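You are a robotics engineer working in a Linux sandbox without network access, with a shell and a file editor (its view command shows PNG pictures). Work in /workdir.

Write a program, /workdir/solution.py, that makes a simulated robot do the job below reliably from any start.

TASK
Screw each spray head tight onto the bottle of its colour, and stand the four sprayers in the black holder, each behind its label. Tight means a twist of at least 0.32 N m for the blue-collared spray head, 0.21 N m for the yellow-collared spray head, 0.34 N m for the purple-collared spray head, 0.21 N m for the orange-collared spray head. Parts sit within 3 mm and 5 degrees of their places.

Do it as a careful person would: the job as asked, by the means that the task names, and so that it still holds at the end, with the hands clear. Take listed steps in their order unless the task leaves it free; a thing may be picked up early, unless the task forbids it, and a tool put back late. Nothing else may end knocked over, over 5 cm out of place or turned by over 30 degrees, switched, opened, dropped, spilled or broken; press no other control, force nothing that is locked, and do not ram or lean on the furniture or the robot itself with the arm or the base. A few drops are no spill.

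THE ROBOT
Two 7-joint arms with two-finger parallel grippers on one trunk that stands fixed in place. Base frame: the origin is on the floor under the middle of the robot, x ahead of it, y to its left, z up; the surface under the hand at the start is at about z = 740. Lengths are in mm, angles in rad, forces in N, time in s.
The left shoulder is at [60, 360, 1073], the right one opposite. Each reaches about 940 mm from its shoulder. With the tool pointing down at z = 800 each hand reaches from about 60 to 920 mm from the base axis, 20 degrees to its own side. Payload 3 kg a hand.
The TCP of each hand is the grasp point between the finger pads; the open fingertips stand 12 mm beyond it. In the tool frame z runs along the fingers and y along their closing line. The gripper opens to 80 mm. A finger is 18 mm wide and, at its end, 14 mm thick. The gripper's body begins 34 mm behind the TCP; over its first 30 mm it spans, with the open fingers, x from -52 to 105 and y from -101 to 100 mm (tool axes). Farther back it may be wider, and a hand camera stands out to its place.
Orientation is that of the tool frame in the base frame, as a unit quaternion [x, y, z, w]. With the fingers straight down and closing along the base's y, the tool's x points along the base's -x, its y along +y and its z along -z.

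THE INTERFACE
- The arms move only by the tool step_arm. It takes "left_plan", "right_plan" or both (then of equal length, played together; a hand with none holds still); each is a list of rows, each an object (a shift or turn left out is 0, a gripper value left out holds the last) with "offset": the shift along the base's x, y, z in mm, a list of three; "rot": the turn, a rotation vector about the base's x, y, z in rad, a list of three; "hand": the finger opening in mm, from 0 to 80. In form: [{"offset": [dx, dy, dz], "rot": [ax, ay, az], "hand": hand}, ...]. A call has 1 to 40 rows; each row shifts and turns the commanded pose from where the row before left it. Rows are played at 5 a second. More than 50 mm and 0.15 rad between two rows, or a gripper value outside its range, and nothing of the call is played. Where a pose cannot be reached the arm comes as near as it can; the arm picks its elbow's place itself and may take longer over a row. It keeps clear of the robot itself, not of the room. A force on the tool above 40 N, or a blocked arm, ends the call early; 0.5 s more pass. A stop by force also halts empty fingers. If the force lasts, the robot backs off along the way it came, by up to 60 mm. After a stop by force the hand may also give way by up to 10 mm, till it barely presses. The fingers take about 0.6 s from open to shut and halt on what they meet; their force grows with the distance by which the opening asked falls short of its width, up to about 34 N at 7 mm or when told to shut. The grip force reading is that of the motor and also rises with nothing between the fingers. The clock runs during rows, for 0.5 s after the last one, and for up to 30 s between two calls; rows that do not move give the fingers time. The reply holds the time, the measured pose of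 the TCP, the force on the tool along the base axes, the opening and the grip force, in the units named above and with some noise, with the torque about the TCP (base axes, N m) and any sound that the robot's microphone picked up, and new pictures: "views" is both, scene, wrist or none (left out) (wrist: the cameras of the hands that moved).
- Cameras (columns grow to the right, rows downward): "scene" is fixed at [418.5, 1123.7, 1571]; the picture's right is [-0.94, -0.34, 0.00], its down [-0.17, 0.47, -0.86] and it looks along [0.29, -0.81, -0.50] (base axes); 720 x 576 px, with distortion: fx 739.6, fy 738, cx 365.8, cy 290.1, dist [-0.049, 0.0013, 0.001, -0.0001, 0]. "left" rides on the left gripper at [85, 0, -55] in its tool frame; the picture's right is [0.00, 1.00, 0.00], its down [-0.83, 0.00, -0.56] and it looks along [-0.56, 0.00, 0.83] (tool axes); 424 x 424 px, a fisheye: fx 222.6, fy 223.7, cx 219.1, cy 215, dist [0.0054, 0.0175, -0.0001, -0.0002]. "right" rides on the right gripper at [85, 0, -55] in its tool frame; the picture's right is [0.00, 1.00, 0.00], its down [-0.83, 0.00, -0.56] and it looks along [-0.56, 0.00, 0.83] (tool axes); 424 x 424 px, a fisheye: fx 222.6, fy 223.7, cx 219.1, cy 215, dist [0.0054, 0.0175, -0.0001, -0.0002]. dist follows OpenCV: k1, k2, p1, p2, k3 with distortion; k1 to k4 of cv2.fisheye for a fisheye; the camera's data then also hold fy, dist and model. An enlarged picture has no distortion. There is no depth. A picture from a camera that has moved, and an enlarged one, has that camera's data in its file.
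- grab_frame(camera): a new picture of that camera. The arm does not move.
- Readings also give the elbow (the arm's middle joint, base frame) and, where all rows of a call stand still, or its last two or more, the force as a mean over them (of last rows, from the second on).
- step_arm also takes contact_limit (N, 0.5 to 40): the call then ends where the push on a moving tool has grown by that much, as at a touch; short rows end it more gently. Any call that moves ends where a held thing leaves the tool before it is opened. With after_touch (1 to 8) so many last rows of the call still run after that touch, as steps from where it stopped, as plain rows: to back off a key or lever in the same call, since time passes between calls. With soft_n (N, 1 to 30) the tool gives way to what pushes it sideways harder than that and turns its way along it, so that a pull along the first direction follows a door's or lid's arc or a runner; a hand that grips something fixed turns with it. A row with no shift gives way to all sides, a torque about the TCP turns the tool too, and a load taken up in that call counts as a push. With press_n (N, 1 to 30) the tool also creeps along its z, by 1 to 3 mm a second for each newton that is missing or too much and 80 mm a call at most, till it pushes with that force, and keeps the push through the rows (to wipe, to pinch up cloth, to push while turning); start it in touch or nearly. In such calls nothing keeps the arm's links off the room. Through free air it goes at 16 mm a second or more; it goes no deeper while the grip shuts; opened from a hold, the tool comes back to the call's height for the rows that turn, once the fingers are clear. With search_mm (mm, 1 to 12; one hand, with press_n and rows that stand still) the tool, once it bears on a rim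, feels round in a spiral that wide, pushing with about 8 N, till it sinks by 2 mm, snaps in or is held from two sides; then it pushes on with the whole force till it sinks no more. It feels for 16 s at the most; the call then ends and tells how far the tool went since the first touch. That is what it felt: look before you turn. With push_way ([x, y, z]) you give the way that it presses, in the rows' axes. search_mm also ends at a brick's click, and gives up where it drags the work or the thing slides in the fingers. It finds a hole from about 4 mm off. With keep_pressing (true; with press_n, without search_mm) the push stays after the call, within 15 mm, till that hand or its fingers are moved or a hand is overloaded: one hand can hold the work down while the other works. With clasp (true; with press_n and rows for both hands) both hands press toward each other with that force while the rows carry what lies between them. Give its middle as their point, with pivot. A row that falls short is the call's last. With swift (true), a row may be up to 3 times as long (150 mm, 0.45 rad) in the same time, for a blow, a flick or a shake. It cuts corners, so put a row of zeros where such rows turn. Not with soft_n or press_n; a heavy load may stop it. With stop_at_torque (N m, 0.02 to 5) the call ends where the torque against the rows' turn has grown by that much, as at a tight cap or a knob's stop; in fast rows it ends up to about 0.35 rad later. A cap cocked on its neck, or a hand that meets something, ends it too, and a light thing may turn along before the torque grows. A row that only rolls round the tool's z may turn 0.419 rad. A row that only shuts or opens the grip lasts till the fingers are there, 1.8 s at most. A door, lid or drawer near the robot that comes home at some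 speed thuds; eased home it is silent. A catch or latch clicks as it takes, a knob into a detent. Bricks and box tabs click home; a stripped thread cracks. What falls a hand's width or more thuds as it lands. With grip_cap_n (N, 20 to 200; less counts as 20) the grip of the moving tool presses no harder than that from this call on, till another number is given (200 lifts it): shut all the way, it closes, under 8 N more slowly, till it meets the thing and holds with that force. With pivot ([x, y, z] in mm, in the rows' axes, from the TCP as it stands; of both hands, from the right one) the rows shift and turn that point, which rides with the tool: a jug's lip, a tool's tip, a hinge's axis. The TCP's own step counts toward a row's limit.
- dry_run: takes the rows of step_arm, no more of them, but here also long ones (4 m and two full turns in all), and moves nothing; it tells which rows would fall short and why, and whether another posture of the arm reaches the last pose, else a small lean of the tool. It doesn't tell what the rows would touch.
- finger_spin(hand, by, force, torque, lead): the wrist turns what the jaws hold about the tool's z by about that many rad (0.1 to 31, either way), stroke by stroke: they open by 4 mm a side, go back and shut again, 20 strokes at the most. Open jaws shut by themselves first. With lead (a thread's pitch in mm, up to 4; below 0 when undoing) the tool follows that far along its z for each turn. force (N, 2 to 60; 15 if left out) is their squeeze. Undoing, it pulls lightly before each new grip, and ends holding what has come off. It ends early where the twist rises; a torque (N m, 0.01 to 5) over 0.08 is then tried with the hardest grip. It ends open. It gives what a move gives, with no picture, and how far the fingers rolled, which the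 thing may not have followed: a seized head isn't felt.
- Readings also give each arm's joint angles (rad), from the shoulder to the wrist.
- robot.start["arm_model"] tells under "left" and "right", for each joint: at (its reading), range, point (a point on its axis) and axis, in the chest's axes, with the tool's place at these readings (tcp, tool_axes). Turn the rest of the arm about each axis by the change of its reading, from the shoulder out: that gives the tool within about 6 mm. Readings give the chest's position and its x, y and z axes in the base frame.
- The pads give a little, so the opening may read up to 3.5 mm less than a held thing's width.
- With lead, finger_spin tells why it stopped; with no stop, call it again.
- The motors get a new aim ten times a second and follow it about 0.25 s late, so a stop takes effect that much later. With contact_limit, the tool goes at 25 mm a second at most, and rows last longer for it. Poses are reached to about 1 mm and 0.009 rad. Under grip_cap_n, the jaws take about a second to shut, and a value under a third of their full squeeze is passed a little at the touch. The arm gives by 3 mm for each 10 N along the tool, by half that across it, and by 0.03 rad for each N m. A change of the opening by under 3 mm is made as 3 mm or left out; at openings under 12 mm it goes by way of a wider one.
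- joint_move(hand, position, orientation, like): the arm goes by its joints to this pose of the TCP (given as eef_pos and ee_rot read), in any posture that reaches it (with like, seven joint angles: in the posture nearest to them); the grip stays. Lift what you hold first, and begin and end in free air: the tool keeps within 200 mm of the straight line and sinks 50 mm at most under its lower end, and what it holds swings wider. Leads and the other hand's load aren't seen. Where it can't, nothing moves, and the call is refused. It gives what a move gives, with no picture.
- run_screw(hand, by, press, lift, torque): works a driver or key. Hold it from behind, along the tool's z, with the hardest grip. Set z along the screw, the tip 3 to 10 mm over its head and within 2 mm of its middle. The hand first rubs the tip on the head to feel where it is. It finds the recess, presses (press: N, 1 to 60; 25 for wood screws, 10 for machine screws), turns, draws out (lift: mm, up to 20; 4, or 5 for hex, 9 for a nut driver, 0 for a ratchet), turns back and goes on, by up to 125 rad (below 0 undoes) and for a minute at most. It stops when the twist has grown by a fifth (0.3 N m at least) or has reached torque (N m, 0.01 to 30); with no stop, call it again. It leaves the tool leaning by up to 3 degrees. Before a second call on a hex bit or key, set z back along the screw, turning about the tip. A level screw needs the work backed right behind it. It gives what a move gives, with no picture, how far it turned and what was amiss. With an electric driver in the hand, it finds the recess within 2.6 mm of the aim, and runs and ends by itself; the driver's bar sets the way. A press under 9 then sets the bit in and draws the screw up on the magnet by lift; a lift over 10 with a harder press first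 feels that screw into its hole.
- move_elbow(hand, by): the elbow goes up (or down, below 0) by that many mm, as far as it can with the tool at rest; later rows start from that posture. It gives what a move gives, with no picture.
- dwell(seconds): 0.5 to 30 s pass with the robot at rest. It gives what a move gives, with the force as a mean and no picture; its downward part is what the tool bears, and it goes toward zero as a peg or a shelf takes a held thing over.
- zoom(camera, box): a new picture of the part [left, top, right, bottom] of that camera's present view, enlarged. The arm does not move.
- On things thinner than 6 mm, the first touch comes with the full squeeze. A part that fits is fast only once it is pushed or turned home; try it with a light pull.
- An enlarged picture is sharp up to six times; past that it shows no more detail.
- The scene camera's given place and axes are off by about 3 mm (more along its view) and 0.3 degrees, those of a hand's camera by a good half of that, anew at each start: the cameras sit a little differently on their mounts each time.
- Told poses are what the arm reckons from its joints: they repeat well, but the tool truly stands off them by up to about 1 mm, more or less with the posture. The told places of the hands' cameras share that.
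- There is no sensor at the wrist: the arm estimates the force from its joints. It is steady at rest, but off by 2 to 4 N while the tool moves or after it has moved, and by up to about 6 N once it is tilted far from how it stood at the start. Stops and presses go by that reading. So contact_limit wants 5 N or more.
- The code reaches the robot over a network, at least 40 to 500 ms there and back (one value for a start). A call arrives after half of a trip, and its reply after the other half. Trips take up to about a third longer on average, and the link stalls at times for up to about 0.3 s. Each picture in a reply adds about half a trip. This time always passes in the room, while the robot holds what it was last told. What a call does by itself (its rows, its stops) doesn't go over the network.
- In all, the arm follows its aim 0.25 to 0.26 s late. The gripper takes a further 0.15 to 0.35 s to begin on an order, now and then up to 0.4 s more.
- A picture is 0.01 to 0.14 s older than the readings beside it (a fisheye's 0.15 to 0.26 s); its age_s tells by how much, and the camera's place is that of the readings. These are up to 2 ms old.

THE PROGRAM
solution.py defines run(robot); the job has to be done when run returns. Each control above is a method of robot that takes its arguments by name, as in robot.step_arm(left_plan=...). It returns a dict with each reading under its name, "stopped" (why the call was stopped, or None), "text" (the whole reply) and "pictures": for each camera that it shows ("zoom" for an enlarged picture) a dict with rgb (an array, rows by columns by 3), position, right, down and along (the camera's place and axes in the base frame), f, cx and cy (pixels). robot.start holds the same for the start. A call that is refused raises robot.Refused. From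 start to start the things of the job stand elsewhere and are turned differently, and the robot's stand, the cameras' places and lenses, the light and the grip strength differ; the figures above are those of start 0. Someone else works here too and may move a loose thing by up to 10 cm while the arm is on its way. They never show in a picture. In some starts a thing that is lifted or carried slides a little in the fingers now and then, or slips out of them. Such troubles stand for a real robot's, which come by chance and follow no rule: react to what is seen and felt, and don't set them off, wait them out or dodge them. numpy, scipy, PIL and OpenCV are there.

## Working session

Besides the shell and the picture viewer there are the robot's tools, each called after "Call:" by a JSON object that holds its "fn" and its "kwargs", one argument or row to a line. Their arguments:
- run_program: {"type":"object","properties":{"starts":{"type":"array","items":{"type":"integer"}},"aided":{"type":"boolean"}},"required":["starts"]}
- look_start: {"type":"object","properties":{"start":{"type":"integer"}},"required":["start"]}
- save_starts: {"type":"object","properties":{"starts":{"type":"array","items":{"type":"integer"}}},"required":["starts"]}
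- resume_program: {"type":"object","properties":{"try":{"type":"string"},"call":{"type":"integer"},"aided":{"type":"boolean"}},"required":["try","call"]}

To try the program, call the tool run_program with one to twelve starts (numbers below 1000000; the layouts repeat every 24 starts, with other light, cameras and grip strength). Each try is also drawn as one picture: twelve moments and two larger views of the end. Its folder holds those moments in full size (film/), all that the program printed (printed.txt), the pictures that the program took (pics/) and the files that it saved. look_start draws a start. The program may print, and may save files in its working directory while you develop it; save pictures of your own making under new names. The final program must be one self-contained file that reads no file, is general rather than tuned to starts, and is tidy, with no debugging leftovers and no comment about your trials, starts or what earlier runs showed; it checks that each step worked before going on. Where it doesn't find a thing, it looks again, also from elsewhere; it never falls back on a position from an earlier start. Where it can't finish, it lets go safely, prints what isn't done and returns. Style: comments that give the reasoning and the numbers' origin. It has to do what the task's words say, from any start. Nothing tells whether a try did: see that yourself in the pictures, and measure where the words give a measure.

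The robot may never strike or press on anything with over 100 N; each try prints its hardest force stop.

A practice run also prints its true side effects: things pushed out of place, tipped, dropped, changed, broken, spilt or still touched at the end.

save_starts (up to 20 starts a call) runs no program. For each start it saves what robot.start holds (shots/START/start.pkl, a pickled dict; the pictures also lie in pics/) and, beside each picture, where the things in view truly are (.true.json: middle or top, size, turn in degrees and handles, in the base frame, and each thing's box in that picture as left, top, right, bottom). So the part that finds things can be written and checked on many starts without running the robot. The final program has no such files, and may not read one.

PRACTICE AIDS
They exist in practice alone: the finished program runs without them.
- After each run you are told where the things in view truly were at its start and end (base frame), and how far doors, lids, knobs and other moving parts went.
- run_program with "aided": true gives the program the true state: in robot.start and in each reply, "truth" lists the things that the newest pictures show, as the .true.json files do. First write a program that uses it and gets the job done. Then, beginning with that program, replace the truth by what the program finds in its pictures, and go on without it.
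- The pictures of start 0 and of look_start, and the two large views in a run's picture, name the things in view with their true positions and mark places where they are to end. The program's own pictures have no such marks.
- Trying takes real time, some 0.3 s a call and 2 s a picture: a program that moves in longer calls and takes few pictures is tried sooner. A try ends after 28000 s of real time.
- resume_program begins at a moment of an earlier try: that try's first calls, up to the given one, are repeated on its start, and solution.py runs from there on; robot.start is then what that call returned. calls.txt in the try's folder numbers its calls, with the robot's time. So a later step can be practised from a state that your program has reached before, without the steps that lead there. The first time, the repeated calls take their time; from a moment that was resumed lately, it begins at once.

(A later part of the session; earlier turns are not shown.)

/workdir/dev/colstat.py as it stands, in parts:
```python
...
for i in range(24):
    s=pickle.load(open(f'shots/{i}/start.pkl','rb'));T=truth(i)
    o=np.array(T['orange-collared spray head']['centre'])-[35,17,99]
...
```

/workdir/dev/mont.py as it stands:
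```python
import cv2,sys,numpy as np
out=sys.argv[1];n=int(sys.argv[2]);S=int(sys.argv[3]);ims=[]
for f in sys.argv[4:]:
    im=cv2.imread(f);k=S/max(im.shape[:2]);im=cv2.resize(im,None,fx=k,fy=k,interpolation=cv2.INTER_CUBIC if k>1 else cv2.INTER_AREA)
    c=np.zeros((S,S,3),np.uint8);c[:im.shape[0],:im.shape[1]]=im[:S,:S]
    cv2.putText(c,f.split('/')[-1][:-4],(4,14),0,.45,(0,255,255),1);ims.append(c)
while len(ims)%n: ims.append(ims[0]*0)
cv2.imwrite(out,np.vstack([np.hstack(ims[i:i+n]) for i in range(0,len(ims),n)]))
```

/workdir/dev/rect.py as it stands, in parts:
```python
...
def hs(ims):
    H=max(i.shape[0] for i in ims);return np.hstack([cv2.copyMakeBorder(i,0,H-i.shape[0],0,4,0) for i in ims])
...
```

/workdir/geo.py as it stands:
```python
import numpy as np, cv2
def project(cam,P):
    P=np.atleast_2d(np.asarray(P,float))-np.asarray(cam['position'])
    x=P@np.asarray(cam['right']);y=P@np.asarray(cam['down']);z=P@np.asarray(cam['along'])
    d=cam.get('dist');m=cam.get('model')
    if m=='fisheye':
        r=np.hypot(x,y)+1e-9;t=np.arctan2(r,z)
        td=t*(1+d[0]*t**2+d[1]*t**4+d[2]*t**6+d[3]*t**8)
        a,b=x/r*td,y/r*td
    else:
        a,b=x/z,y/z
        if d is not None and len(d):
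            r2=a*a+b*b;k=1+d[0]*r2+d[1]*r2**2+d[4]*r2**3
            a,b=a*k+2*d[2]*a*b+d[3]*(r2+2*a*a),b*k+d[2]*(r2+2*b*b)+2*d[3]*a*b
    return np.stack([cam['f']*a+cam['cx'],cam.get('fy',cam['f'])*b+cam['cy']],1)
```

Call:
{"fn": "run_program", "kwargs": {
  "starts": [1,2,8,12],
  "aided": true
}}

```text
start 1: the program ran to its end; ended at 7 s after 9 calls; force stops 0; side effects: none; picture: runs/012_start1/film.png
truly, at the start (base frame, mm): blue bottle middle [650.0, 69.0, 809.0], turned -92.0 degrees; yellow bottle middle [549.0, -109.0, 811.0], turned -110.0 degrees; purple bottle middle [845.0, -19.0, 809.0], turned -108.0 degrees; orange bottle middle [524.0, 35.0, 811.0], turned -85.0 degrees; blue-collared spray head middle [767.0, -467.0, 760.0], turned -65.0 degrees; yellow-collared spray head middle [553.0, -535.0, 839.0], turned -90.0 degrees; purple-collared spray head middle [623.0, -535.0, 839.0], turned -90.0 degrees; orange-collared spray head middle [693.0, -535.0, 839.0], turned -90.0 degrees; yellow trigger middle [553.0, -507.0, 885.0], turned to -0.0 degrees (shut 0.0, open 20.0); price ticket middle [543.0, -885.0, 767.0], turned -90.0 degrees
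truly, at the end (base frame, mm): blue bottle middle [650.0, 69.0, 809.0], turned -92.0 degrees; yellow bottle middle [549.0, -109.0, 811.0], turned -110.0 degrees; purple bottle middle [845.0, -19.0, 809.0], turned -108.0 degrees; orange bottle middle [524.0, 35.0, 811.0], turned -85.0 degrees; blue-collared spray head middle [767.0, -467.0, 760.0], turned -65.0 degrees; yellow-collared spray head middle [553.0, -535.0, 839.0], turned -90.0 degrees; purple-collared spray head middle [623.0, -535.0, 839.0], turned -90.0 degrees; orange-collared spray head middle [693.0, -535.0, 839.0], turned -90.0 degrees; yellow trigger middle [553.0, -507.0, 885.0], turned to -0.0 degrees (shut 0.0, open 20.0); purple trigger middle [623.0, -507.0, 885.0], turned to -0.0 degrees (shut 0.0, open 20.0); orange trigger middle [693.0, -507.0, 885.0], turned to -0.0 degrees (shut 0.0, open 20.0); folded teal t-shirt middle [517.0, 378.0, 788.0], turned -90.0 degrees; folded teal t-shirt middle [516.0, 373.0, 769.0], turned -89.0 degrees; folded teal t-shirt middle [512.0, 378.0, 750.0], turned -91.0 degrees
truly, parts that move: yellow trigger turns from 0 (shut) to 20 (open) degrees: -0 at the start, -0 to -0 on the way, -0 at the end; purple trigger turns from 0 (shut) to 20 (open) degrees: -0 at the start, -0 to -0 on the way, -0 at the end; orange trigger turns from 0 (shut) to 20 (open) degrees: -0 at the start, -0 to -0 on the way, -0 at the end
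zoom finger [73, 251, 169, 347] (424, 424, 3) 650.9 574.2 -100.0
zoom finger [268, 251, 364, 347] (424, 424, 3) 655.5 -148.0 -101.5
zoom finger [75, 250, 170, 346] (424, 424, 3) 665.0 574.1 -101.3
zoom finger [269, 250, 364, 346] (424, 424, 3) 662.0 -152.5 -100.4

start 2: the program ran to its end; ended at 8 s after 9 calls; force stops 0; side effects: none; picture: runs/012_start2/film.png
truly, at the start (base frame, mm): blue bottle middle [612.0, 102.0, 809.0], turned -108.0 degrees; yellow bottle middle [503.0, -117.0, 811.0], turned -83.0 degrees; purple bottle middle [835.0, 56.0, 809.0], turned -72.0 degrees; orange bottle middle [428.0, 51.0, 811.0], turned -95.0 degrees; blue-collared spray head middle [713.0, -485.0, 839.0], turned -90.0 degrees; yellow-collared spray head middle [503.0, -485.0, 839.0], turned -90.0 degrees; purple-collared spray head middle [574.0, -451.0, 766.0], turned 91.0 degrees; orange-collared spray head middle [643.0, -485.0, 839.0], turned -90.0 degrees; yellow trigger middle [503.0, -457.0, 885.0], turned to -0.0 degrees (shut 0.0, open 20.0); orange trigger middle [643.0, -457.0, 885.0], turned to -0.0 degrees (shut 0.0, open 20.0); blue trigger middle [713.0, -457.0, 885.0], turned to -0.0 degrees (shut 0.0, open 20.0)
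truly, at the end (base frame, mm): blue bottle middle [612.0, 102.0, 809.0], turned -108.0 degrees; yellow bottle middle [503.0, -117.0, 811.0], turned -83.0 degrees; purple bottle middle [835.0, 56.0, 809.0], turned -72.0 degrees; orange bottle middle [428.0, 51.0, 811.0], turned -95.0 degrees; blue-collared spray head middle [713.0, -485.0, 839.0], turned -90.0 degrees; yellow-collared spray head middle [503.0, -485.0, 839.0], turned -90.0 degrees; purple-collared spray head middle [574.0, -451.0, 766.0], turned 91.0 degrees; orange-collared spray head middle [643.0, -485.0, 839.0], turned -90.0 degrees; yellow trigger middle [503.0, -457.0, 885.0], turned to -0.0 degrees (shut 0.0, open 20.0); orange trigger middle [643.0, -457.0, 885.0], turned to -0.0 degrees (shut 0.0, open 20.0); blue trigger middle [713.0, -457.0, 885.0], turned to -0.0 degrees (shut 0.0, open 20.0); folded teal t-shirt middle [468.0, 428.0, 788.0], turned -90.0 degrees; purple trigger middle [620.0, -480.0, 760.0], turned to -0.0 degrees (shut 0.0, open 20.0); folded teal t-shirt middle [467.0, 423.0, 769.0], turned -89.0 degrees; folded teal t-shirt middle [462.0, 427.0, 750.0], turned -91.0 degrees
truly, parts that move: yellow trigger turns from 0 (shut) to 20 (open) degrees: -0 at the start, -0 to -0 on the way, -0 at the end; orange trigger turns from 0 (shut) to 20 (open) degrees: -0 at the start, -0 to -0 on the way, -0 at the end; blue trigger turns from 0 (shut) to 20 (open) degrees: -0 at the start, -0 to -0 on the way, -0 at the end; purple trigger turns from 0 (shut) to 20 (open) degrees: -0 at the start, -0 to -0 on the way, -0 at the end
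zoom finger [73, 252, 168, 347] (424, 424, 3) 655.5 578.3 -103.9
zoom finger [267, 252, 363, 348] (424, 424, 3) 657.3 -145.3 -105.8
zoom finger [74, 251, 169, 346] (424, 424, 3) 661.4 576.7 -101.8
zoom finger [267, 251, 363, 346] (424, 424, 3) 660.2 -145.6 -100.5

start 8: the program ran to its end; ended at 6 s after 9 calls; force stops 0; side effects: none; picture: runs/012_start8/film.png
truly, at the start (base frame, mm): blue bottle middle [715.0, 387.0, 809.0], turned -83.0 degrees; yellow bottle middle [611.0, 142.0, 811.0], turned 51.0 degrees; purple bottle middle [919.0, 300.0, 809.0], turned -45.0 degrees; orange bottle middle [582.0, 324.0, 811.0], turned 146.0 degrees; blue-collared spray head middle [853.0, -166.0, 766.0], turned -142.0 degrees; yellow-collared spray head middle [603.0, -185.0, 839.0], turned -90.0 degrees; purple-collared spray head middle [673.0, -185.0, 839.0], turned -90.0 degrees; orange-collared spray head middle [743.0, -185.0, 839.0], turned -90.0 degrees; purple trigger middle [673.0, -157.0, 885.0], turned to -0.0 degrees (shut 0.0, open 20.0); yellow trigger middle [603.0, -157.0, 885.0], turned to -0.0 degrees (shut 0.0, open 20.0); orange trigger middle [743.0, -157.0, 885.0], turned to -0.0 degrees (shut 0.0, open 20.0); blue trigger middle [848.0, -112.0, 760.0], turned to -0.0 degrees (shut 0.0, open 20.0)
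truly, at the end (base frame, mm): blue bottle middle [715.0, 387.0, 809.0], turned -83.0 degrees; yellow bottle middle [611.0, 142.0, 811.0], turned 51.0 degrees; purple bottle middle [919.0, 300.0, 809.0], turned -45.0 degrees; orange bottle middle [582.0, 324.0, 811.0], turned 146.0 degrees; blue-collared spray head middle [853.0, -166.0, 766.0], turned -142.0 degrees; yellow-collared spray head middle [603.0, -185.0, 839.0], turned -90.0 degrees; purple-collared spray head middle [673.0, -185.0, 839.0], turned -90.0 degrees; orange-collared spray head middle [743.0, -185.0, 839.0], turned -90.0 degrees; yellow trigger middle [603.0, -157.0, 885.0], turned to -0.0 degrees (shut 0.0, open 20.0); purple trigger middle [673.0, -157.0, 885.0], turned to -0.0 degrees (shut 0.0, open 20.0); orange trigger middle [743.0, -157.0, 885.0], turned to -0.0 degrees (shut 0.0, open 20.0); lane divider middle [648.0, -475.0, 775.0], turned -90.0 degrees; price ticket middle [593.0, -535.0, 767.0], turned -90.0 degrees
truly, parts that move: purple trigger turns from 0 (shut) to 20 (open) degrees: -0 at the start, -0 to -0 on the way, -0 at the end; yellow trigger turns from 0 (shut) to 20 (open) degrees: -0 at the start, -0 to -0 on the way, -0 at the end; orange trigger turns from 0 (shut) to 20 (open) degrees: -0 at the start, -0 to -0 on the way, -0 at the end; blue trigger turns from 0 (shut) to 20 (open) degrees: -0 at the start, -0 to -0 on the way, -0 at the end
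zoom finger [73, 251, 169, 347] (424, 424, 3) 650.9 574.2 -100.0
zoom finger [268, 251, 364, 347] (424, 424, 3) 655.5 -148.0 -101.5
zoom finger [73, 250, 169, 346] (424, 424, 3) 652.6 574.3 -96.7
zoom finger [268, 250, 363, 346] (424, 424, 3) 665.0 -149.8 -101.3

start 12: the program ran to its end; ended at 8 s after 9 calls; force stops 0; side effects: none; picture: runs/012_start12/film.png
truly, at the start (base frame, mm): blue bottle middle [605.0, -6.0, 809.0], turned -176.0 degrees; yellow bottle middle [528.0, -214.0, 811.0], turned -109.0 degrees; purple bottle middle [836.0, -39.0, 809.0], turned -74.0 degrees; orange bottle middle [476.0, 8.0, 811.0], turned -94.0 degrees; blue-collared spray head middle [732.0, -579.0, 764.0], turned 146.0 degrees; yellow-collared spray head middle [503.0, -585.0, 839.0], turned -90.0 degrees; purple-collared spray head middle [573.0, -585.0, 839.0], turned -90.0 degrees; orange-collared spray head middle [643.0, -585.0, 839.0], turned -90.0 degrees; yellow trigger middle [503.0, -557.0, 885.0], turned to -0.0 degrees (shut 0.0, open 20.0); purple trigger middle [573.0, -557.0, 885.0], turned to -0.0 degrees (shut 0.0, open 20.0); orange trigger middle [643.0, -557.0, 885.0], turned to -0.0 degrees (shut 0.0, open 20.0)
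truly, at the end (base frame, mm): blue bottle middle [605.0, -6.0, 809.0], turned -176.0 degrees; yellow bottle middle [528.0, -214.0, 811.0], turned -109.0 degrees; purple bottle middle [836.0, -39.0, 809.0], turned -74.0 degrees; orange bottle middle [476.0, 8.0, 811.0], turned -94.0 degrees; blue-collared spray head middle [732.0, -579.0, 764.0], turned 146.0 degrees; yellow-collared spray head middle [503.0, -585.0, 839.0], turned -90.0 degrees; purple-collared spray head middle [573.0, -585.0, 839.0], turned -90.0 degrees; orange-collared spray head middle [643.0, -585.0, 839.0], turned -90.0 degrees; yellow trigger middle [503.0, -557.0, 885.0], turned to -0.0 degrees (shut 0.0, open 20.0); purple trigger middle [573.0, -557.0, 885.0], turned to -0.0 degrees (shut 0.0, open 20.0); folded teal t-shirt middle [468.0, 328.0, 788.0], turned -90.0 degrees; orange trigger middle [643.0, -557.0, 885.0], turned to -0.0 degrees (shut 0.0, open 20.0); folded teal t-shirt middle [466.0, 323.0, 769.0], turned -89.0 degrees; folded teal t-shirt middle [462.0, 328.0, 750.0], turned -91.0 degrees
truly, parts that move: yellow trigger turns from 0 (shut) to 20 (open) degrees: -0 at the start, -0 to -0 on the way, -0 at the end; purple trigger turns from 0 (shut) to 20 (open) degrees: -0 at the start, -0 to -0 on the way, -0 at the end; orange trigger turns from 0 (shut) to 20 (open) degrees: -0 at the start, -0 to -0 on the way, -0 at the end
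zoom finger [73, 250, 169, 346] (424, 424, 3) 652.6 574.3 -96.7
zoom finger [268, 250, 364, 346] (424, 424, 3) 656.7 -147.9 -97.9
zoom finger [74, 250, 169, 346] (424, 424, 3) 660.8 576.2 -100.0
zoom finger [268, 251, 363, 346] (424, 424, 3) 665.6 -150.3 -103.0
```

```bash
cd /workdir && python3 dev/mont.py /tmp/a.png 4 400 runs/012_start1/m_0[2356]*.png runs/012_start8/m_0[2356]*.png runs/012_start{1,2,8,12}/m_04*
```

```text
(no output)
```

View /tmp/a.png

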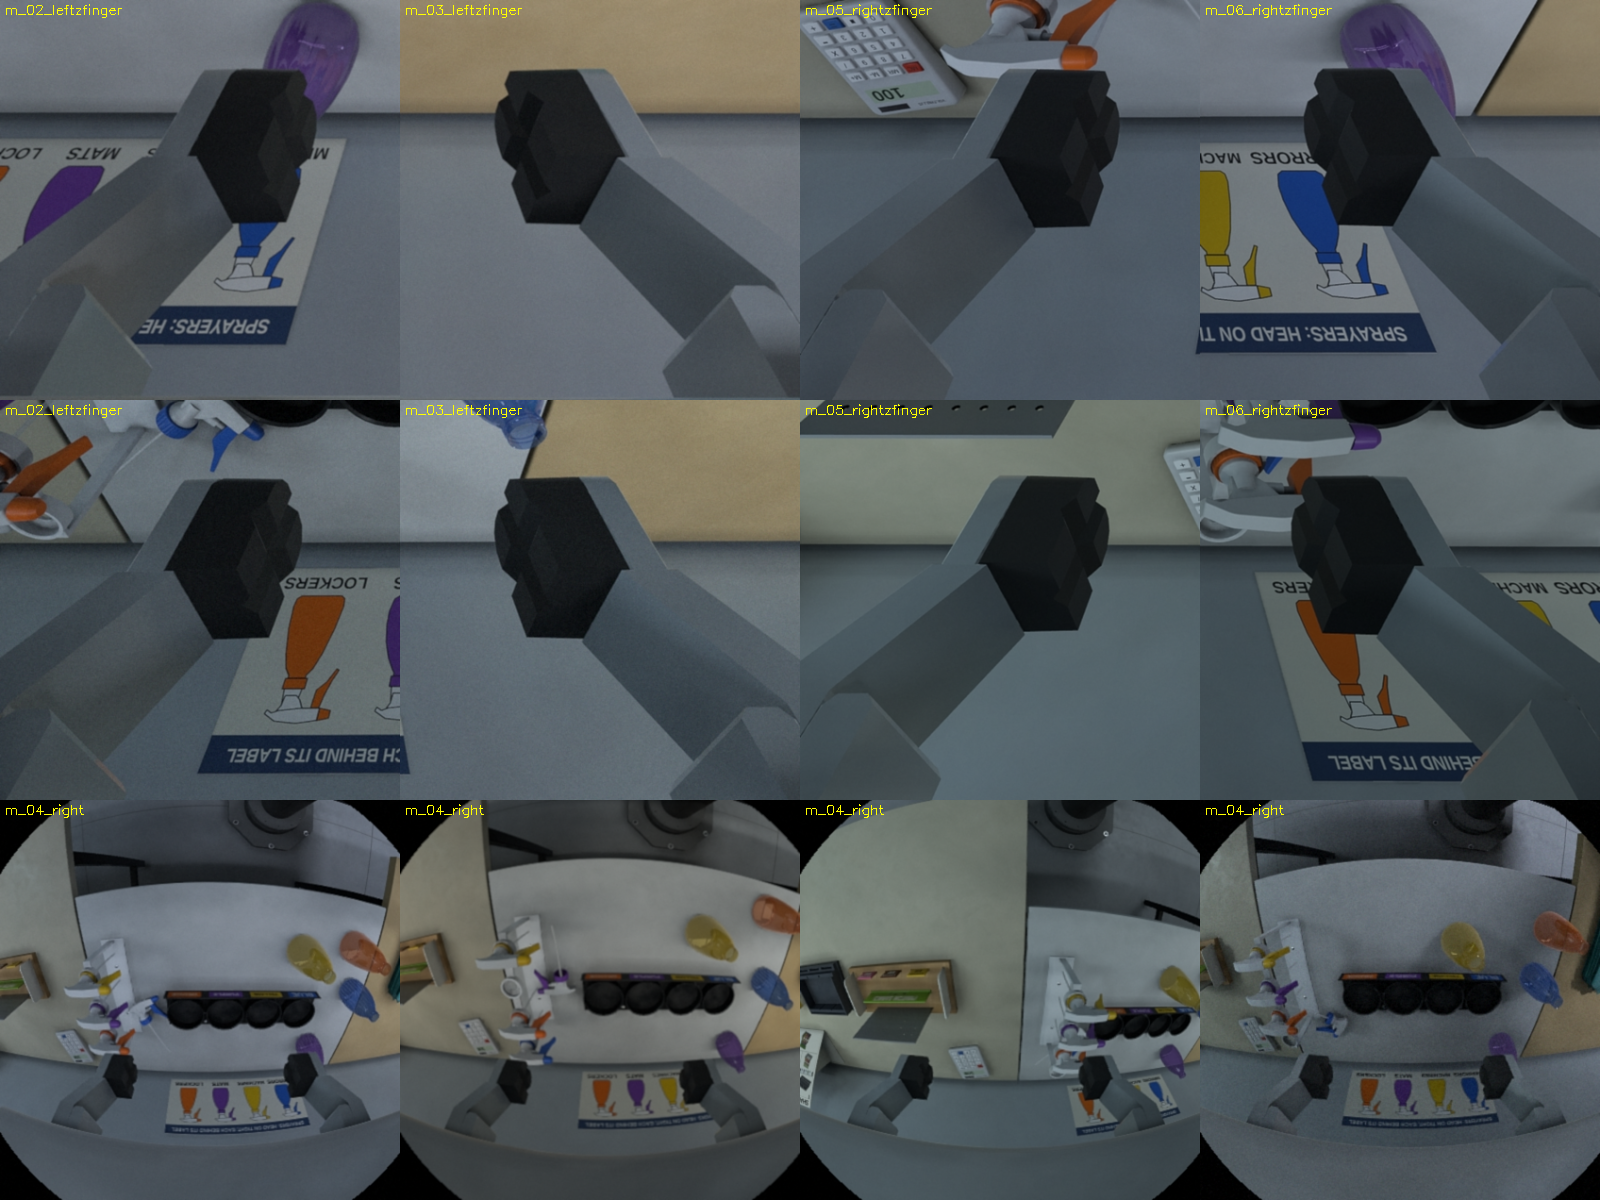

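```bash
mkdir -p /workdir/src && cd /workdir && cat > src/10_geometry.py <<'EOF'
import itertools
from functools import lru_cache

import cv2
import numpy as np
from scipy.spatial import ConvexHull
from scipy.spatial.transform import Rotation

DEG = np.pi / 180
TABLE = 740.0  # height of the table top, from the robot's description
HANDS = ("left", "right")
OTHER = {"left": "right", "right": "left"}
TIGHT = {"blue": 0.32, "yellow": 0.21, "purple": 0.34, "orange": 0.21}  # N m, from the task
COLOURS = tuple(TIGHT)
RANDOM = np.random.default_rng(0)


class Trouble(Exception):
    """A step did not work out; the caller looks again and tries anew."""


# ---------------------------------------------------------------------------------------------
# Poses: 4 x 4 matrices, in mm and rad
# ---------------------------------------------------------------------------------------------

def motion(twist):
    """The pose (or stack of poses) that is given by a shift and a rotation vector."""
    twist = np.asarray(twist, float)
    pose = np.zeros(twist.shape[:-1] + (4, 4))
    turned = Rotation.from_rotvec(twist[..., 3:].reshape(-1, 3)).as_matrix()
    pose[..., :3, :3] = turned.reshape(twist.shape[:-1] + (3, 3))
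    pose[..., :3, 3] = twist[..., :3]
    pose[..., 3, 3] = 1
    return pose


def shift(x=0.0, y=0.0, z=0.0):
    return motion([x, y, z, 0, 0, 0])


def turn(x=0.0, y=0.0, z=0.0):
    return motion([0, 0, 0, x, y, z])


def turn_about(point, angle):
    """A turn about the vertical through a point."""
    return shift(*point) @ turn(z=angle) @ shift(*-np.asarray(point))


def inverse(pose):
    return np.linalg.inv(pose)


def apply(pose, points):
    return np.asarray(points) @ pose[:3, :3].T + pose[:3, 3]


def place(pose):
    return pose[..., :3, 3]


def heading(pose):
    return np.arctan2(pose[1, 0], pose[0, 0])


def lean(pose):
    """The angle between a pose's z and the vertical."""
    return np.arccos(np.clip(pose[2, 2], -1, 1))


def length(vectors):
    return np.linalg.norm(vectors, axis=-1)


def wrap(angle):
    return (angle + np.pi) % (2 * np.pi) - np.pi


def difference(start, end):
    """The shift and the rotation vector, in base axes, that lead from one pose to another."""
    turned = end[..., :3, :3] @ np.swapaxes(start[..., :3, :3], -1, -2)
    return np.concatenate([place(end) - place(start), Rotation.from_matrix(turned).as_rotvec()], -1)


def advanced(start, twist):
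    """The counterpart of difference: the pose(s) that a twist in base axes leads to."""
    end = motion(twist)
    end[..., :3, :3] = end[..., :3, :3] @ start[..., :3, :3]
    end[..., :3, 3] += place(start)
    return end


def line(start, end, step, angle):
    """Evenly spaced poses after start, up to end, at most step mm and angle rad apart."""
    twist = difference(start, end)
    count = max(1, int(np.ceil(max(length(twist[:3]) / step, length(twist[3:]) / angle))))
    return advanced(start, np.arange(1, count + 1)[:, None] / count * twist)
EOF
cat > src/20_shapes.py <<'EOF'


# ---------------------------------------------------------------------------------------------
# Shapes. Everything is made of convex parts, which serve both for matching outlines in the
# pictures and for keeping clear. Sizes are in mm, measured in enlarged pictures of the things.
# ---------------------------------------------------------------------------------------------

class Part:
    """A convex piece. Its tint is the colour by which it is recognised, if any."""

    def __init__(self, corners, tint=None):
        corners = np.asarray(corners, float)
        hull = ConvexHull(corners)
        self.tint = tint
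        self.corners = corners[hull.vertices]
        self.triangles = corners[hull.simplices]
        self.planes = np.unique(hull.equations.round(4), axis=0)
        self.low, self.high = corners.min(0), corners.max(0)

    def distance(self, points):
        """Signed distance of points; beyond an edge it comes out short, which is the safe side."""
        return (points @ self.planes[:, :3].T + self.planes[:, 3]).max(1)

    def entry(self, eye, points):
        """Where the rays from eye through points enter the part: 1 at the point, inf if never."""
        height = self.planes[:, :3] @ eye + self.planes[:, 3]
        rate = (points - eye) @ self.planes[:, :3].T + 1e-9
        share = -height / rate
        first = np.where(rate < 0, share, 0).max(1)
        last = np.where(rate > 0, share, np.inf).min(1)
        return np.where(first < last, first, np.inf)

    def skin(self, spacing):
        """Points all over the surface, about this far apart."""
        points = []
        for a, b, c in self.triangles:
            count = int(2 * length(np.array([a - b, b - c, c - a])).max() / spacing) + 1
            u, v = np.mgrid[:count + 1, :count + 1].reshape(2, -1, 1) / count
            points.append((a + u * (b - a) + v * (c - a))[(u + v).ravel() <= 1])
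        points = np.vstack([self.corners] + points)
        return points[np.unique(np.round(points / spacing), axis=0, return_index=True)[1]]


def block(xs, ys, zs, tint=None):
    return Part(list(itertools.product(xs, ys, zs)), tint)


def slab(outline, width, tint=None):
    """A part with this (x, z) outline, centred on y = 0."""
    return Part([(x, side * width / 2, z) for x, z in outline for side in (-1, 1)], tint)


def lathed(profile, tint=None, pose=np.eye(4), sides=32):
    """A round part with this (z, radius) profile."""
    angles = np.arange(sides) * 2 * np.pi / sides
    widen = 1 + (np.pi / sides) ** 2 / 6  # gives the polygon the mean width of the circle
    rings = [(widen * r * np.cos(a), widen * r * np.sin(a), z) for z, r in profile for a in angles]
    return Part(apply(pose, rings), tint)


class Thing:
    """Convex parts that move together. The pose is None while the thing has not been found."""

    def __init__(self, name, parts, pose=None):
        self.name, self.parts, self.pose = name, list(parts), pose

    def bounds(self):
        return (np.min([part.low for part in self.parts], 0),
                np.max([part.high for part in self.parts], 0))

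    def tinted_corners(self):
        return apply(self.pose, np.vstack([part.corners for part in self.parts if part.tint]))


TUBE = [(0, 0, 0), (0, 0, -55), (6, 0, -115.5)]


def head_parts(colour):
    """Origin in the middle of the collar's lower edge, z up its axis, x towards the nozzle."""
    parts = [
        lathed([(0, 17), (16, 17), (17.5, 15.5)], colour),
        lathed([(47, 7.5), (59, 7.5), (64.5, 5.5)], colour, shift(z=52) @ turn(y=90 * DEG), 16),
        slab([(34, 43.5), (46, 43.5), (49, 24.5), (35, 19.5)], 11, colour),
        slab([(49, 24.5), (62, -9.5), (58, -11), (35, 19.5)], 11, colour),
        slab([(-31, 46.5), (-31, 51.5), (-12, 60.5), (5, 62.5), (47, 59.5), (47, 44), (-15, 44)], 14.4),
        lathed([(17.5, 13.5), (21, 13.5), (40, 7), (45, 7)], sides=12),
        slab([(0, 27), (34, 30), (34, 44), (0, 44)], 10),
    ]
    square = np.array([(1.8, 0, 0), (0, 1.8, 0), (-1.8, 0, 0), (0, -1.8, 0)])
    return parts + [Part(np.vstack([square + a, square + b])) for a, b in zip(TUBE, TUBE[1:])]


SMOOTH = [(0, 35), (5, 39.5), (15, 41.5), (25, 41.5), (40, 40.5), (60, 37.5), (80, 33), (95, 29),
          (110, 24), (120, 19), (127, 13.5), (142, 13.5)]
FLUTED = [(0, 30), (8, 36.5), (20, 39.3), (40, 39.5), (60, 38), (80, 34.5), (100, 28), (115, 20),
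          (124, 13.5), (139, 13.5)]
PROFILES = {"yellow": SMOOTH, "orange": SMOOTH, "blue": FLUTED, "purple": FLUTED}


def bottle_parts(colour):
    """Origin in the middle of the foot."""
    return [lathed(PROFILES[colour][:-1], colour), lathed(PROFILES[colour][-2:], colour)]


CUP_PITCH = 101.5
CUP_YS = CUP_PITCH * np.arange(-1.5, 2)
CUP_FLOOR = 4.0
LABEL_X = -53.5


def holder_parts(labels=()):
    """Origin on the table between the middle cups, y along the row, labels towards -x."""
    parts = [lathed([(0, 48), (33, 48)], "black", shift(y=y), 48) for y in CUP_YS]
    parts.append(block((LABEL_X, LABEL_X + 3), (-202, 202), (0, 34), "black"))
    parts.append(block((LABEL_X, 55), (-202, 202), (0, 3), "black"))
    for y, colour in zip(CUP_YS, labels):
        parts.append(block((LABEL_X - 0.3, LABEL_X - 0.1), (y - 40, y + 40), (6.5, 31), colour))
    return parts


RING_PITCH = 70.0
RING_XS = RING_PITCH * np.arange(-1.5, 2)
RING_FLOOR = 125.5


def rack_parts():
    """Origin on the table under the middle of the beam, x along it."""
    parts = [block((-140, 140), (-30, 30), (0, 5)), block((-138, 138), (-8, 8), (120, 126))]
    parts += [block((x - 3, x + 3), (-8, 8), (0, 126)) for x in (-135, 135)]
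    return parts + [lathed([(121, 21), (137, 21)], pose=shift(x), sides=16) for x in RING_XS]


@lru_cache
def finger_parts(opening):
    """The two fingers in the tool frame."""
    parts = []
    for side in (-1, 1):
        face = opening / 2
        parts.append(block((-9, 9), (side * face, side * (face + 14)), (-9, 9.5)))
        parts.append(Part([(x, side * (face + y), z) for x in (-10.5, 10.5)
                           for y, z in ((3, -9), (14, -9), (26, -27), (26, -37), (0, -37))]))
    return parts


# The rest of the hand in the tool frame: palm, box on its back, camera, camera stalk, flange
# with the bump and the plug on its sides, and wrist.
HAND_PARTS = [
    block((-20, 20), (-101, 101), (-110, -35)),
    block((-52, -20), (-18, 18), (-100, -48)),
    block((74, 112), (-14, 14), (-87, -49)),
    slab([(20, -90), (20, -108), (93, -87), (80, -68)], 28),
    lathed([(-295, 46), (-100, 46)], sides=16),
    lathed([(-162, 32), (-112, 32)], pose=shift(48, 48), sides=8),
    block((-20, 20), (-75, -40), (-160, -110)),
]
EOF
cat > src/30_vision.py <<'EOF'


# ---------------------------------------------------------------------------------------------
# Seeing
# ---------------------------------------------------------------------------------------------

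# Hue (degrees), its half range and the least saturation of each plastic, once the picture is
# balanced on the white table. Yellow and orange stop short of bare wood (hue 34 to 38).
TINTS = {"orange": (16, 14, 0.33), "yellow": (51, 12, 0.33),
         "blue": (222, 18, 0.28), "purple": (274, 24, 0.22)}


def ramp(values, zero, one):
    return np.clip((values - zero) / (one - zero), 0, 1)


class View:
    """A picture and its camera.

    Pictures of one station share the error of their camera's place; doubt is its size in mm.
    """

    def __init__(self, picture, white, camera, station, doubt, correction=0.0):
        self.camera, self.station, self.doubt = camera, station, doubt
        self.eye = np.array(picture["position"], float) + correction
        self.axes = np.array([picture[name] for name in ("right", "down", "along")], float)
        self.focal = np.array([picture["f"], picture.get("fy", picture["f"])])
        self.centre = np.array([picture["cx"], picture["cy"]])
        self.fisheye = picture.get("model") == "fisheye"
        self.distortion = picture.get("dist")
        self.rgb = cv2.GaussianBlur((picture["rgb"] / white).astype(np.float32), (0, 0), 0.8)
        self.size = np.array(self.rgb.shape[1::-1])
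        self.maps = {}

    def project(self, points):
        x, y, z = self.axes @ (np.atleast_2d(points) - self.eye).T
        k = self.distortion
        if self.fisheye:
            radius = np.hypot(x, y) + 1e-9
            angle = np.arctan2(radius, z)
            bent = angle * np.polyval([k[3], k[2], k[1], k[0], 1], np.minimum(angle, 1.6) ** 2)
            a, b = x * bent / radius, y * bent / radius
        else:
            a, b = x / np.maximum(z, 1), y / np.maximum(z, 1)
            if k is not None:
                square = np.minimum(a * a + b * b, 2)
                scale = np.polyval([k[4], k[1], k[0], 1], square)
                a, b = (a * scale + 2 * k[2] * a * b + k[3] * (square + 2 * a * a),
                        b * scale + 2 * k[3] * a * b + k[2] * (square + 2 * b * b))
        return np.stack([a, b], 1) * self.focal + self.centre

    def contains(self, pixels, border=2):
        inside = ((pixels >= border) & (pixels <= self.size - 1 - border)).all(-1)
        if self.fisheye:  # the lens leaves the corners of the picture black
            inside &= length(pixels - self.centre) < 0.55 * self.size[0]
        return inside

    def evidence(self, tint):
        """For each pixel, from 0 to 1, how much it looks like this tint."""
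        if tint not in self.maps:
            hue, saturation, value = cv2.split(cv2.cvtColor(self.rgb, cv2.COLOR_RGB2HSV))
            if tint == "black":  # black plastic returns at most a quarter of the table's light
                found = ramp(value, 0.44, 0.28)
            else:
                middle, spread, least = TINTS[tint]
                found = (ramp(abs((hue - middle + 180) % 360 - 180), spread + 2, spread - 2)
                         * ramp(saturation, least - 0.08, least + 0.08) * ramp(value, 0.2, 0.3))
            self.maps[tint] = found
        return self.maps[tint]


def sample(image, pixels):
    """Bilinear samples of an image at an (n, m, 2) array of pixels."""
    return cv2.remap(image, pixels.astype(np.float32), None, cv2.INTER_LINEAR,
                     borderMode=cv2.BORDER_REPLICATE)


def first_hit(things, eye, points, choose):
    """Part.entry for the nearest of the chosen parts of these things."""
    nearest = np.full(len(points), np.inf)
    for thing in things:
        back = inverse(thing.pose)
        local_eye, local = apply(back, eye), apply(back, points)
        rays = (local - local_eye) / length(local - local_eye)[:, None]
        for part in filter(choose, thing.parts):
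            middle = (part.low + part.high) / 2 - local_eye
            near = middle @ middle - (rays @ middle) ** 2 < length(part.high - part.low) ** 2 / 4
            if near.any():
                entry = part.entry(local_eye, local[near])
                entry[entry == 0] = np.inf  # a camera is not blinded by its own housing
                nearest[near] = np.minimum(nearest[near], entry)
    return nearest


def outline(thing, tint, view, others):
    """Points on the visible outline of a thing's parts of one tint, and their outward normals."""
    points, normals = [], []
    for part in thing.parts:
        if part.tint != tint:
            continue
        corners = apply(thing.pose, part.corners)
        # The hull is taken on a plane that faces the part, where straight edges stay straight.
        rays = corners - view.eye
        basis = np.linalg.svd(rays.mean(0)[None])[2]
        flat = 1000 * (rays @ basis[1:].T) / abs(rays @ basis[0])[:, None]
        ring = corners[cv2.convexHull(flat.astype(np.float32), returnPoints=False).ravel()]
        edges = np.roll(ring, -1, 0) - ring
        across = np.cross(edges, ring - view.eye)
        run = np.r_[0, np.cumsum(length(across) / length(ring - view.eye))]
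        index = np.interp(np.arange(1, run[-1], 2.0), run, np.arange(len(run)))
        edge = index.astype(int)
        found = ring[edge] + (index - edge)[:, None] * edges[edge]
        normal = across[edge] / length(across[edge])[:, None]
        points.append(found)
        normals.append(normal * np.sign(((found - corners.mean(0)) * normal).sum(1))[:, None])
    points, normals = np.vstack(points), np.vstack(normals)
    keep = view.contains(view.project(points), 5)
    points, normals = points[keep], normals[keep]
    # No edge shows against the same tint, nor behind anything else.
    things = [thing] + [other for other in others if other is not thing]
    merged = first_hit(things, view.eye, points + normals, lambda part: part.tint == tint)
    hidden = first_hit(things, view.eye, points, lambda part: part.tint != tint)
    keep = np.isinf(merged) & (hidden > 1.0002)
    return points[keep], normals[keep]


def find_edges(view, tint, points, normals, reach):
    """How far outward (mm) the tint ends from each point, nan if not within reach; mm a pixel."""
    pixels = view.project(points)
    outward = view.project(points + normals) - pixels
    scale = length(outward)
    outward /= scale[:, None]
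    span = int(max(3, reach * scale.mean()))
    steps = np.arange(-span - 4, span + 5)
    tinted = sample(view.evidence(tint), pixels[:, None] + steps[:, None] * outward[:, None])
    kernel = np.array([[1, 1, 1, 1, 0, -1, -1, -1, -1]], np.float32) / 4
    drop = cv2.filter2D(tinted, -1, kernel)[:, 4:-4]
    steps = steps[4:-4]
    best = (drop * (1 - 0.4 * abs(steps) / span)).argmax(1)
    # Tint is not linear in the light, so the edge is placed by the blend of the raw colours.
    around = steps[best][:, None] + np.arange(-4, 5)
    colours = sample(view.rgb, pixels[:, None] + around[..., None] * outward[:, None])
    inner, outer = colours[:, :2].mean(1, keepdims=True), colours[:, -2:].mean(1, keepdims=True)
    blend = ((colours - outer) * (inner - outer)).sum(2) / (((inner - outer) ** 2).sum(2) + 1e-6)
    offset = (steps[best] + np.clip(blend[:, 1:-1], 0, 1).sum(1) - 3.5) / scale
    return np.where(drop[np.arange(len(best)), best] > 0.35, offset, np.nan), 1 / scale


def fit(doubts, views, others, reach=10.0):
    """Move things until their outlines lie on the edges in the views.

    doubts maps each thing to (frame, six standard deviations of its pose in that frame). The
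    places of the cameras are adjusted along with them, so things that are seen together come out
    right against each other. Returns for each thing the share of its outline that is matched.
    """
    things = list(doubts)
    stations = list({view.station: view.doubt for view in views}.items())
    spread = np.concatenate([doubts[thing][1] for thing in things]
                            + [[doubt] * 3 for _, doubt in stations])
    column = {station: 6 * len(things) + 3 * i for i, (station, _) in enumerate(stations)}
    poses, eyes = [thing.pose for thing in things], [view.eye for view in views]
    state = np.zeros(len(spread))
    for window in np.geomspace(reach, 1.5, 7):
        normal_matrix, gradient = np.diag(spread ** -2.0), -state * spread ** -2.0
        matched, expected = np.zeros((2, len(things)))
        for (i, thing), view in itertools.product(enumerate(things), views):
            frame = doubts[thing][0]
            for tint in sorted({part.tint for part in thing.parts if part.tint}):
                points, normals = outline(thing, tint, view, others)
                if not len(points):
                    continue
                offset, pixel = find_edges(view, tint, points, normals, window)
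                found = np.isfinite(offset)
                offset = np.nan_to_num(offset)
                matched[i] += (found & (abs(offset) < 1 + pixel)).sum()
                expected[i] += len(points)
                # Neighbouring points share their errors, hence the generous 0.7 mm.
                noise = 0.7 + 2 * pixel
                weight = found / noise ** 2 / (1 + (offset / (0.4 * window + pixel)) ** 2) ** 2
                rows = np.zeros((len(points), len(state)))
                lever = points - apply(frame, state[6 * i:6 * i + 3])
                rows[:, 6 * i:6 * i + 3] = normals @ frame[:3, :3]
                rows[:, 6 * i + 3:6 * i + 6] = np.cross(lever, normals) @ frame[:3, :3]
                rows[:, column[view.station]:column[view.station] + 3] = -normals
                normal_matrix += rows.T @ (rows * weight[:, None])
                gradient += rows.T @ (offset * weight)
        state += np.linalg.solve(normal_matrix, gradient)
        for i, thing in enumerate(things):
            frame = doubts[thing][0]
            thing.pose = frame @ motion(state[6 * i:6 * i + 6]) @ inverse(frame) @ poses[i]
        for view, eye in zip(views, eyes):
            view.eye = eye + state[column[view.station]:column[view.station] + 3]
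    for view, eye in zip(views, eyes):
        view.eye = eye
    # Fewer than 15 points (30 mm) of outline prove little.
    return dict(zip(things, matched / np.maximum(expected, 15)))
EOF
cat > dev/lib.py <<'EOF'
import sys,glob,pickle,json,time
sys.path.insert(0,'/workdir');sys.path.insert(0,'/workdir/dev')
for _f in sorted(glob.glob('/workdir/src/*.py')): exec(compile(open(_f).read(),_f,'exec'))
from rect import hs,vs
np.set_printoptions(precision=2,suppress=True,linewidth=160)
def rpose(st,h):
    T=np.eye(4);T[:3,:3]=Rotation.from_quat(st[h+'_ee_rot']).as_matrix();T[:3,3]=st[h+'_eef_pos'];return T
def draw(view,things,others=(),k=1.5,white=False,edges=False):
    im=np.clip(view.rgb[:,:,::-1]*190,0,255).astype(np.uint8);im=cv2.resize(im,None,fx=k,fy=k,interpolation=cv2.INTER_CUBIC)
    def dots(P,c):
        for u in (view.project(P)+.5)*k-.5:
            if np.isfinite(u).all() and abs(u).max()<5000: cv2.circle(im,tuple(np.round(u*16).astype(int)),12,c,-1,cv2.LINE_AA,4)
    for t in things:
        for tint in {p.tint for p in t.parts}:
            if tint is None and not white: continue
            P,N=outline(t,tint,view,others)
            if len(P):
                dots(P,(0,255,0) if tint else (0,0,255))
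                if edges and tint:
                    o,_=find_edges(view,tint,P,N,3);dots(P+N*o[:,None],(255,0,255))
    return im
def desc(T):
    return f'({T[0,3]:.1f},{T[1,3]:.1f},{T[2,3]:.1f}) head {heading(T)/DEG:.1f} lean {lean(T)/DEG:.1f}'
EOF
cat > /tmp/t1.py <<'EOF'
exec(open('/workdir/dev/lib.py').read())
L=pickle.load(open('/workdir/runs/012_start1/log.pkl','rb'))
ims=[]
for i in (2,3,5,6):
    e=L[i];h='left' if 'left' in e['tag'] else 'right'
    v=View(e['pic'],np.array([110,115,125.]),h,0,1)
    print(e['pic']['position'],e['pic']['right'],e['pic']['along'],e['pic']['f'],e['st'][h+'_eef_pos'],e['st'][h+'_ee_rot'],e['st'][h+'_grip_width'])
    T=rpose(e['st'],h);print(apply(inverse(T),v.eye),v.axes@T[:3,:3]*100)
    pads=Thing('pads',[block((-8.75,8.75),(s*40,s*48),(-9,9),'black') for s in(-1,1)],T)
    print(fit({pads:(T,[3,3,3,1e-4,1e-4,1e-4])},[v],[],4),place(inverse(T)@pads.pose))
    ims.append(draw(v,[pads],k=1))
cv2.imwrite('/tmp/a.png',hs(ims))
EOF
python3 /tmp/t1.py
```

```text
[ 394.6  200.  1185. ] [ 0.  1. -0.] [ 0.56 -0.   -0.83] 650.9 [479.9, 200.0, 1129.9] [-0.001, 1.0, 0.0, 0.0] 80.1
[ 85.3    0.17 -55.1 ] [[ -0.22 100.     0.11]
 [-82.73  -0.13 -56.18]
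 [-56.18  -0.21  82.73]]
{<__main__.Thing object at 0x7f440bd8f380>: np.float64(0.7941176470588235)} [1.9  0.72 2.9 ]
[ 394.5  200.  1185. ] [ 0.  1. -0.] [ 0.56 -0.   -0.83] 655.5 [479.9, 200.0, 1129.9] [-0.001, 1.0, 0.0, 0.0] 80.1
[ 85.4    0.17 -55.1 ] [[ -0.22 100.     0.11]
 [-82.73  -0.13 -56.18]
 [-56.18  -0.21  82.73]]
{<__main__.Thing object at 0x7f4405735450>: np.float64(0.8235294117647058)} [ 2.33 -0.02  3.25]
[ 394.  -330.5 1185.8] [-0.  1. -0.] [ 0.56 -0.   -0.83] 665.0 [479.5, -330.1, 1130.1] [-0.001, 1.0, 0.0, 0.0] 80.1
[ 85.5   -0.23 -55.7 ] [[ -0.16 100.     0.16]
 [-82.7   -0.05 -56.21]
 [-56.21  -0.22  82.7 ]]
{<__main__.Thing object at 0x7f4405735950>: np.float64(0.8235294117647058)} [2.01 1.41 3.08]
[ 394.  -330.5 1185.8] [-0.  1. -0.] [ 0.56 -0.   -0.83] 662.0 [479.5, -330.1, 1130.1] [-0.001, 1.0, 0.0, 0.0] 80.1
[ 85.5   -0.23 -55.7 ] [[ -0.16 100.     0.16]
 [-82.7   -0.05 -56.21]
 [-56.21  -0.22  82.7 ]]
{<__main__.Thing object at 0x7f4405740050>: np.float64(0.8235294117647058)} [2.64 1.27 2.86]
```

View /tmp/a.png

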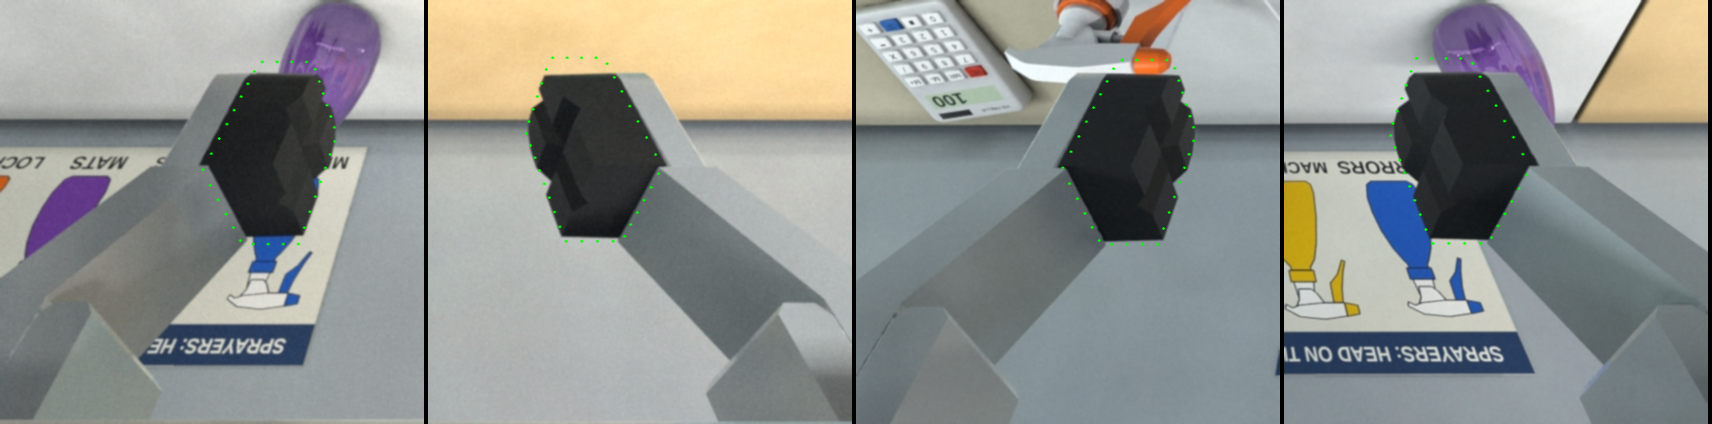

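```bash
cd /workdir && cat > /tmp/t2.py <<'EOF'
exec(open('/workdir/dev/lib.py').read())
M=[]
for i in range(24):
    s=pickle.load(open(f'shots/{i}/start.pkl','rb'))
    for h in HANDS:
        p=s['pictures'][h];v=View(p,np.array([110,115,125.]),h,0,1);T=rpose(s,h)
        M.append(np.r_[apply(inverse(T),v.eye),(v.axes@T[:3,:3])[2]*100])
print(np.mean(M,0),np.std(M,0))
print([repr(float(x)) for x in p['along']],[repr(float(x)) for x in p['position']],p.keys())
def pads(a,c0,c1,t,g=0.): 
    return [Part([(x,s*(40+t),z) for x in(-a,a) for z in(c0,c1)]+[(x,s*(40+g),z) for x in(-a,a) for z in(c0,c1)],'black') for s in(-1,1)]
V=[]
for r in (1,2,8,12):
    L=pickle.load(open(f'/workdir/runs/012_start{r}/log.pkl','rb'))
    for h,ii in(('left',(2,3)),('right',(5,6))):
        w=np.percentile(L[ii[0]-1]['pic']['rgb'].reshape(-1,3),88,axis=0)
        V.append(([View(L[i]['pic'],w,h,0,3) for i in ii],rpose(L[ii[0]]['st'],h)))
def cost(x):
    tot=[];offs=[]
    for vs_,T in V:
        t=Thing('p',pads(*x),T)
        for v in vs_: v.doubt=1e-3
        fit({t:(T,[5,5,5,1e-4,1e-4,1e-4])},vs_,[],4);offs.append(place(inverse(T)@t.pose))
        for v in vs_:
            P,N=outline(t,'black',v,[]);o,_=find_edges(v,'black',P,N,2);tot+=list(np.minimum(abs(np.nan_to_num(o,nan=1)),1))
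    return np.mean(tot),np.array(offs)
for x in [(8.75,-9,9,8,0),(8,-8,8,8,0),(8.5,-8,8,7.5,0),(8,-8,8,7.5,0),(8,-8,8,8,.5),(8.3,-8.3,8.3,8,.5),(7.7,-8.3,8.3,8,.5),(8.3,-7.7,7.7,8,.5),(8,-8,8,7.5,.5),(8,-8,8,8,1)]:
    c,o=cost(x);print(x,round(c,3),o.mean(0),o.std(0))
EOF
python3 /tmp/t2.py
```

```text
[ 85.44  -0.03 -55.4  -56.25   0.01  82.68] [0.16 0.2  0.35 0.07 0.12 0.05]
['0.5624', '0.0014', '-0.8268'] ['532.7', '-115.4', '1168.2'] dict_keys(['position', 'right', 'down', 'along', 'f', 'cx', 'cy', 'fy', 'dist', 'model', 'age_s', 'rgb'])
(8.75, -9, 9, 8, 0) 0.417 [2.56 0.23 2.54] [0.66 0.86 1.1 ]
(8, -8, 8, 8, 0) 0.412 [1.13 0.29 1.82] [0.73 0.88 1.08]
(8.5, -8, 8, 7.5, 0) 0.5 [1.67 0.29 1.39] [0.66 0.84 1.07]
(8, -8, 8, 7.5, 0) 0.482 [1.46 0.22 1.5 ] [0.73 0.84 1.1 ]
(8, -8, 8, 8, 0.5) 0.521 [0.74 0.23 1.99] [0.71 0.77 1.11]
(8.3, -8.3, 8.3, 8, 0.5) 0.488 [0.28 0.33 2.35] [0.67 0.84 1.09]
(7.7, -8.3, 8.3, 8, 0.5) 0.502 [0.08 0.29 2.46] [0.7  0.79 1.06]
(8.3, -7.7, 7.7, 8, 0.5) 0.534 [1.49 0.23 1.49] [0.73 0.79 1.07]
(8, -8, 8, 7.5, 0.5) 0.594 [1.26 0.37 1.61] [0.68 0.63 1.04]
(8, -8, 8, 8, 1) 0.611 [0.8  0.3  1.97] [0.81 0.4  0.99]
```

```bash
cd /workdir && sed -i '/^for x in/,$d' /tmp/t2.py && sed -i '/^print/d' /tmp/t2.py && cat >> /tmp/t2.py <<'EOF'
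from scipy.optimize import minimize
V0=[]
for i in range(24):
    s=pickle.load(open(f'shots/{i}/start.pkl','rb'))
    for h in HANDS:
        p=s['pictures'][h];V0.append(([View(p,np.percentile(p['rgb'].reshape(-1,3),88,axis=0),h,0,1)],rpose(s,h)))
def pads(x0,x1,c0,c1,t,g,ch):
    return [Part([(x,s*y,z) for x,z in((x0,c0),(x1,c0),(x1,c1-ch),(x1-ch,c1),(x0+ch,c1),(x0,c1-ch)) for y in(40+g,40+t)],'black') for s in(-1,1)]
VZ=V;V=VZ[::2]
V=V0;c,o0=cost([-8.5,8.5,-8.5,10,8,0,2]);V=VZ;c,oz=cost([-8.5,8.5,-8.5,10,8,0,2])
idx=[2*r+k for r in(1,2,8,12) for k in(0,1)]
print('start mean',np.median(o0,0),o0.mean(0),o0.std(0));print('zoom-start',(oz-o0[idx]))
target=(o0[idx]-o0.mean(0))[::2].mean(0);V=VZ[::2]
def f(x):
    c,o=cost([-x[0],x[0],*x[1:]]);return c+.05*np.linalg.norm((o.mean(0)-target)[[0,2]])
x0=np.array([8.5,-8.5,10,8,0,2]);r=minimize(f,x0,method='Nelder-Mead',options=dict(maxfev=300,initial_simplex=np.vstack([x0,x0+np.eye(6)*.8])));print(r.x,r.fun)
V=VZ;c,oz=cost([-r.x[0],*r.x]);print(c,oz);V=V0;c,o0=cost([-r.x[0],*r.x]);print(o0.mean(0),o0.std(0),o0[idx])
EOF
time python3 /tmp/t2.py
```

```text
start mean [ 1.63 -0.25  2.39] [ 1.57 -0.13  2.26] [1.35 0.97 1.72]
zoom-start [[-0.89  0.34  0.15]
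 [-1.03 -0.05  0.47]
 [-0.65  0.42  0.18]
 [-0.57  0.52 -0.24]
 [-0.67  0.51  0.28]
 [-1.25  0.46  0.29]
 [-1.1   0.16 -0.34]
 [-0.94 -0.16  0.22]]
[ 9.2  -5.02 11.64  9.24  0.19  2.53] 0.1889362405601432
0.1890019671473804 [[ 0.25  0.46  1.28]
 [ 1.29  1.72  0.51]
 [ 2.19  0.1  -0.34]
 [ 0.2  -0.57 -2.38]
 [ 1.51 -0.52 -1.61]
 [-0.06 -0.38  0.13]
 [ 1.35  1.74  0.16]
 [ 0.86 -0.25 -0.1 ]]
[ 0.11 -0.09  0.25] [1.41 0.98 1.78] [[ 0.53  0.17  1.48]
 [ 1.64  1.81  0.31]
 [ 1.97 -0.33 -0.25]
 [ 0.3  -1.09 -1.74]
 [ 1.68 -1.02 -1.69]
 [ 0.5  -0.86  0.22]
 [ 1.67  1.6   0.77]
 [ 1.19 -0.13 -0.02]]
real	0m14.781s
user	0m14.628s
sys	0m0.297s
```

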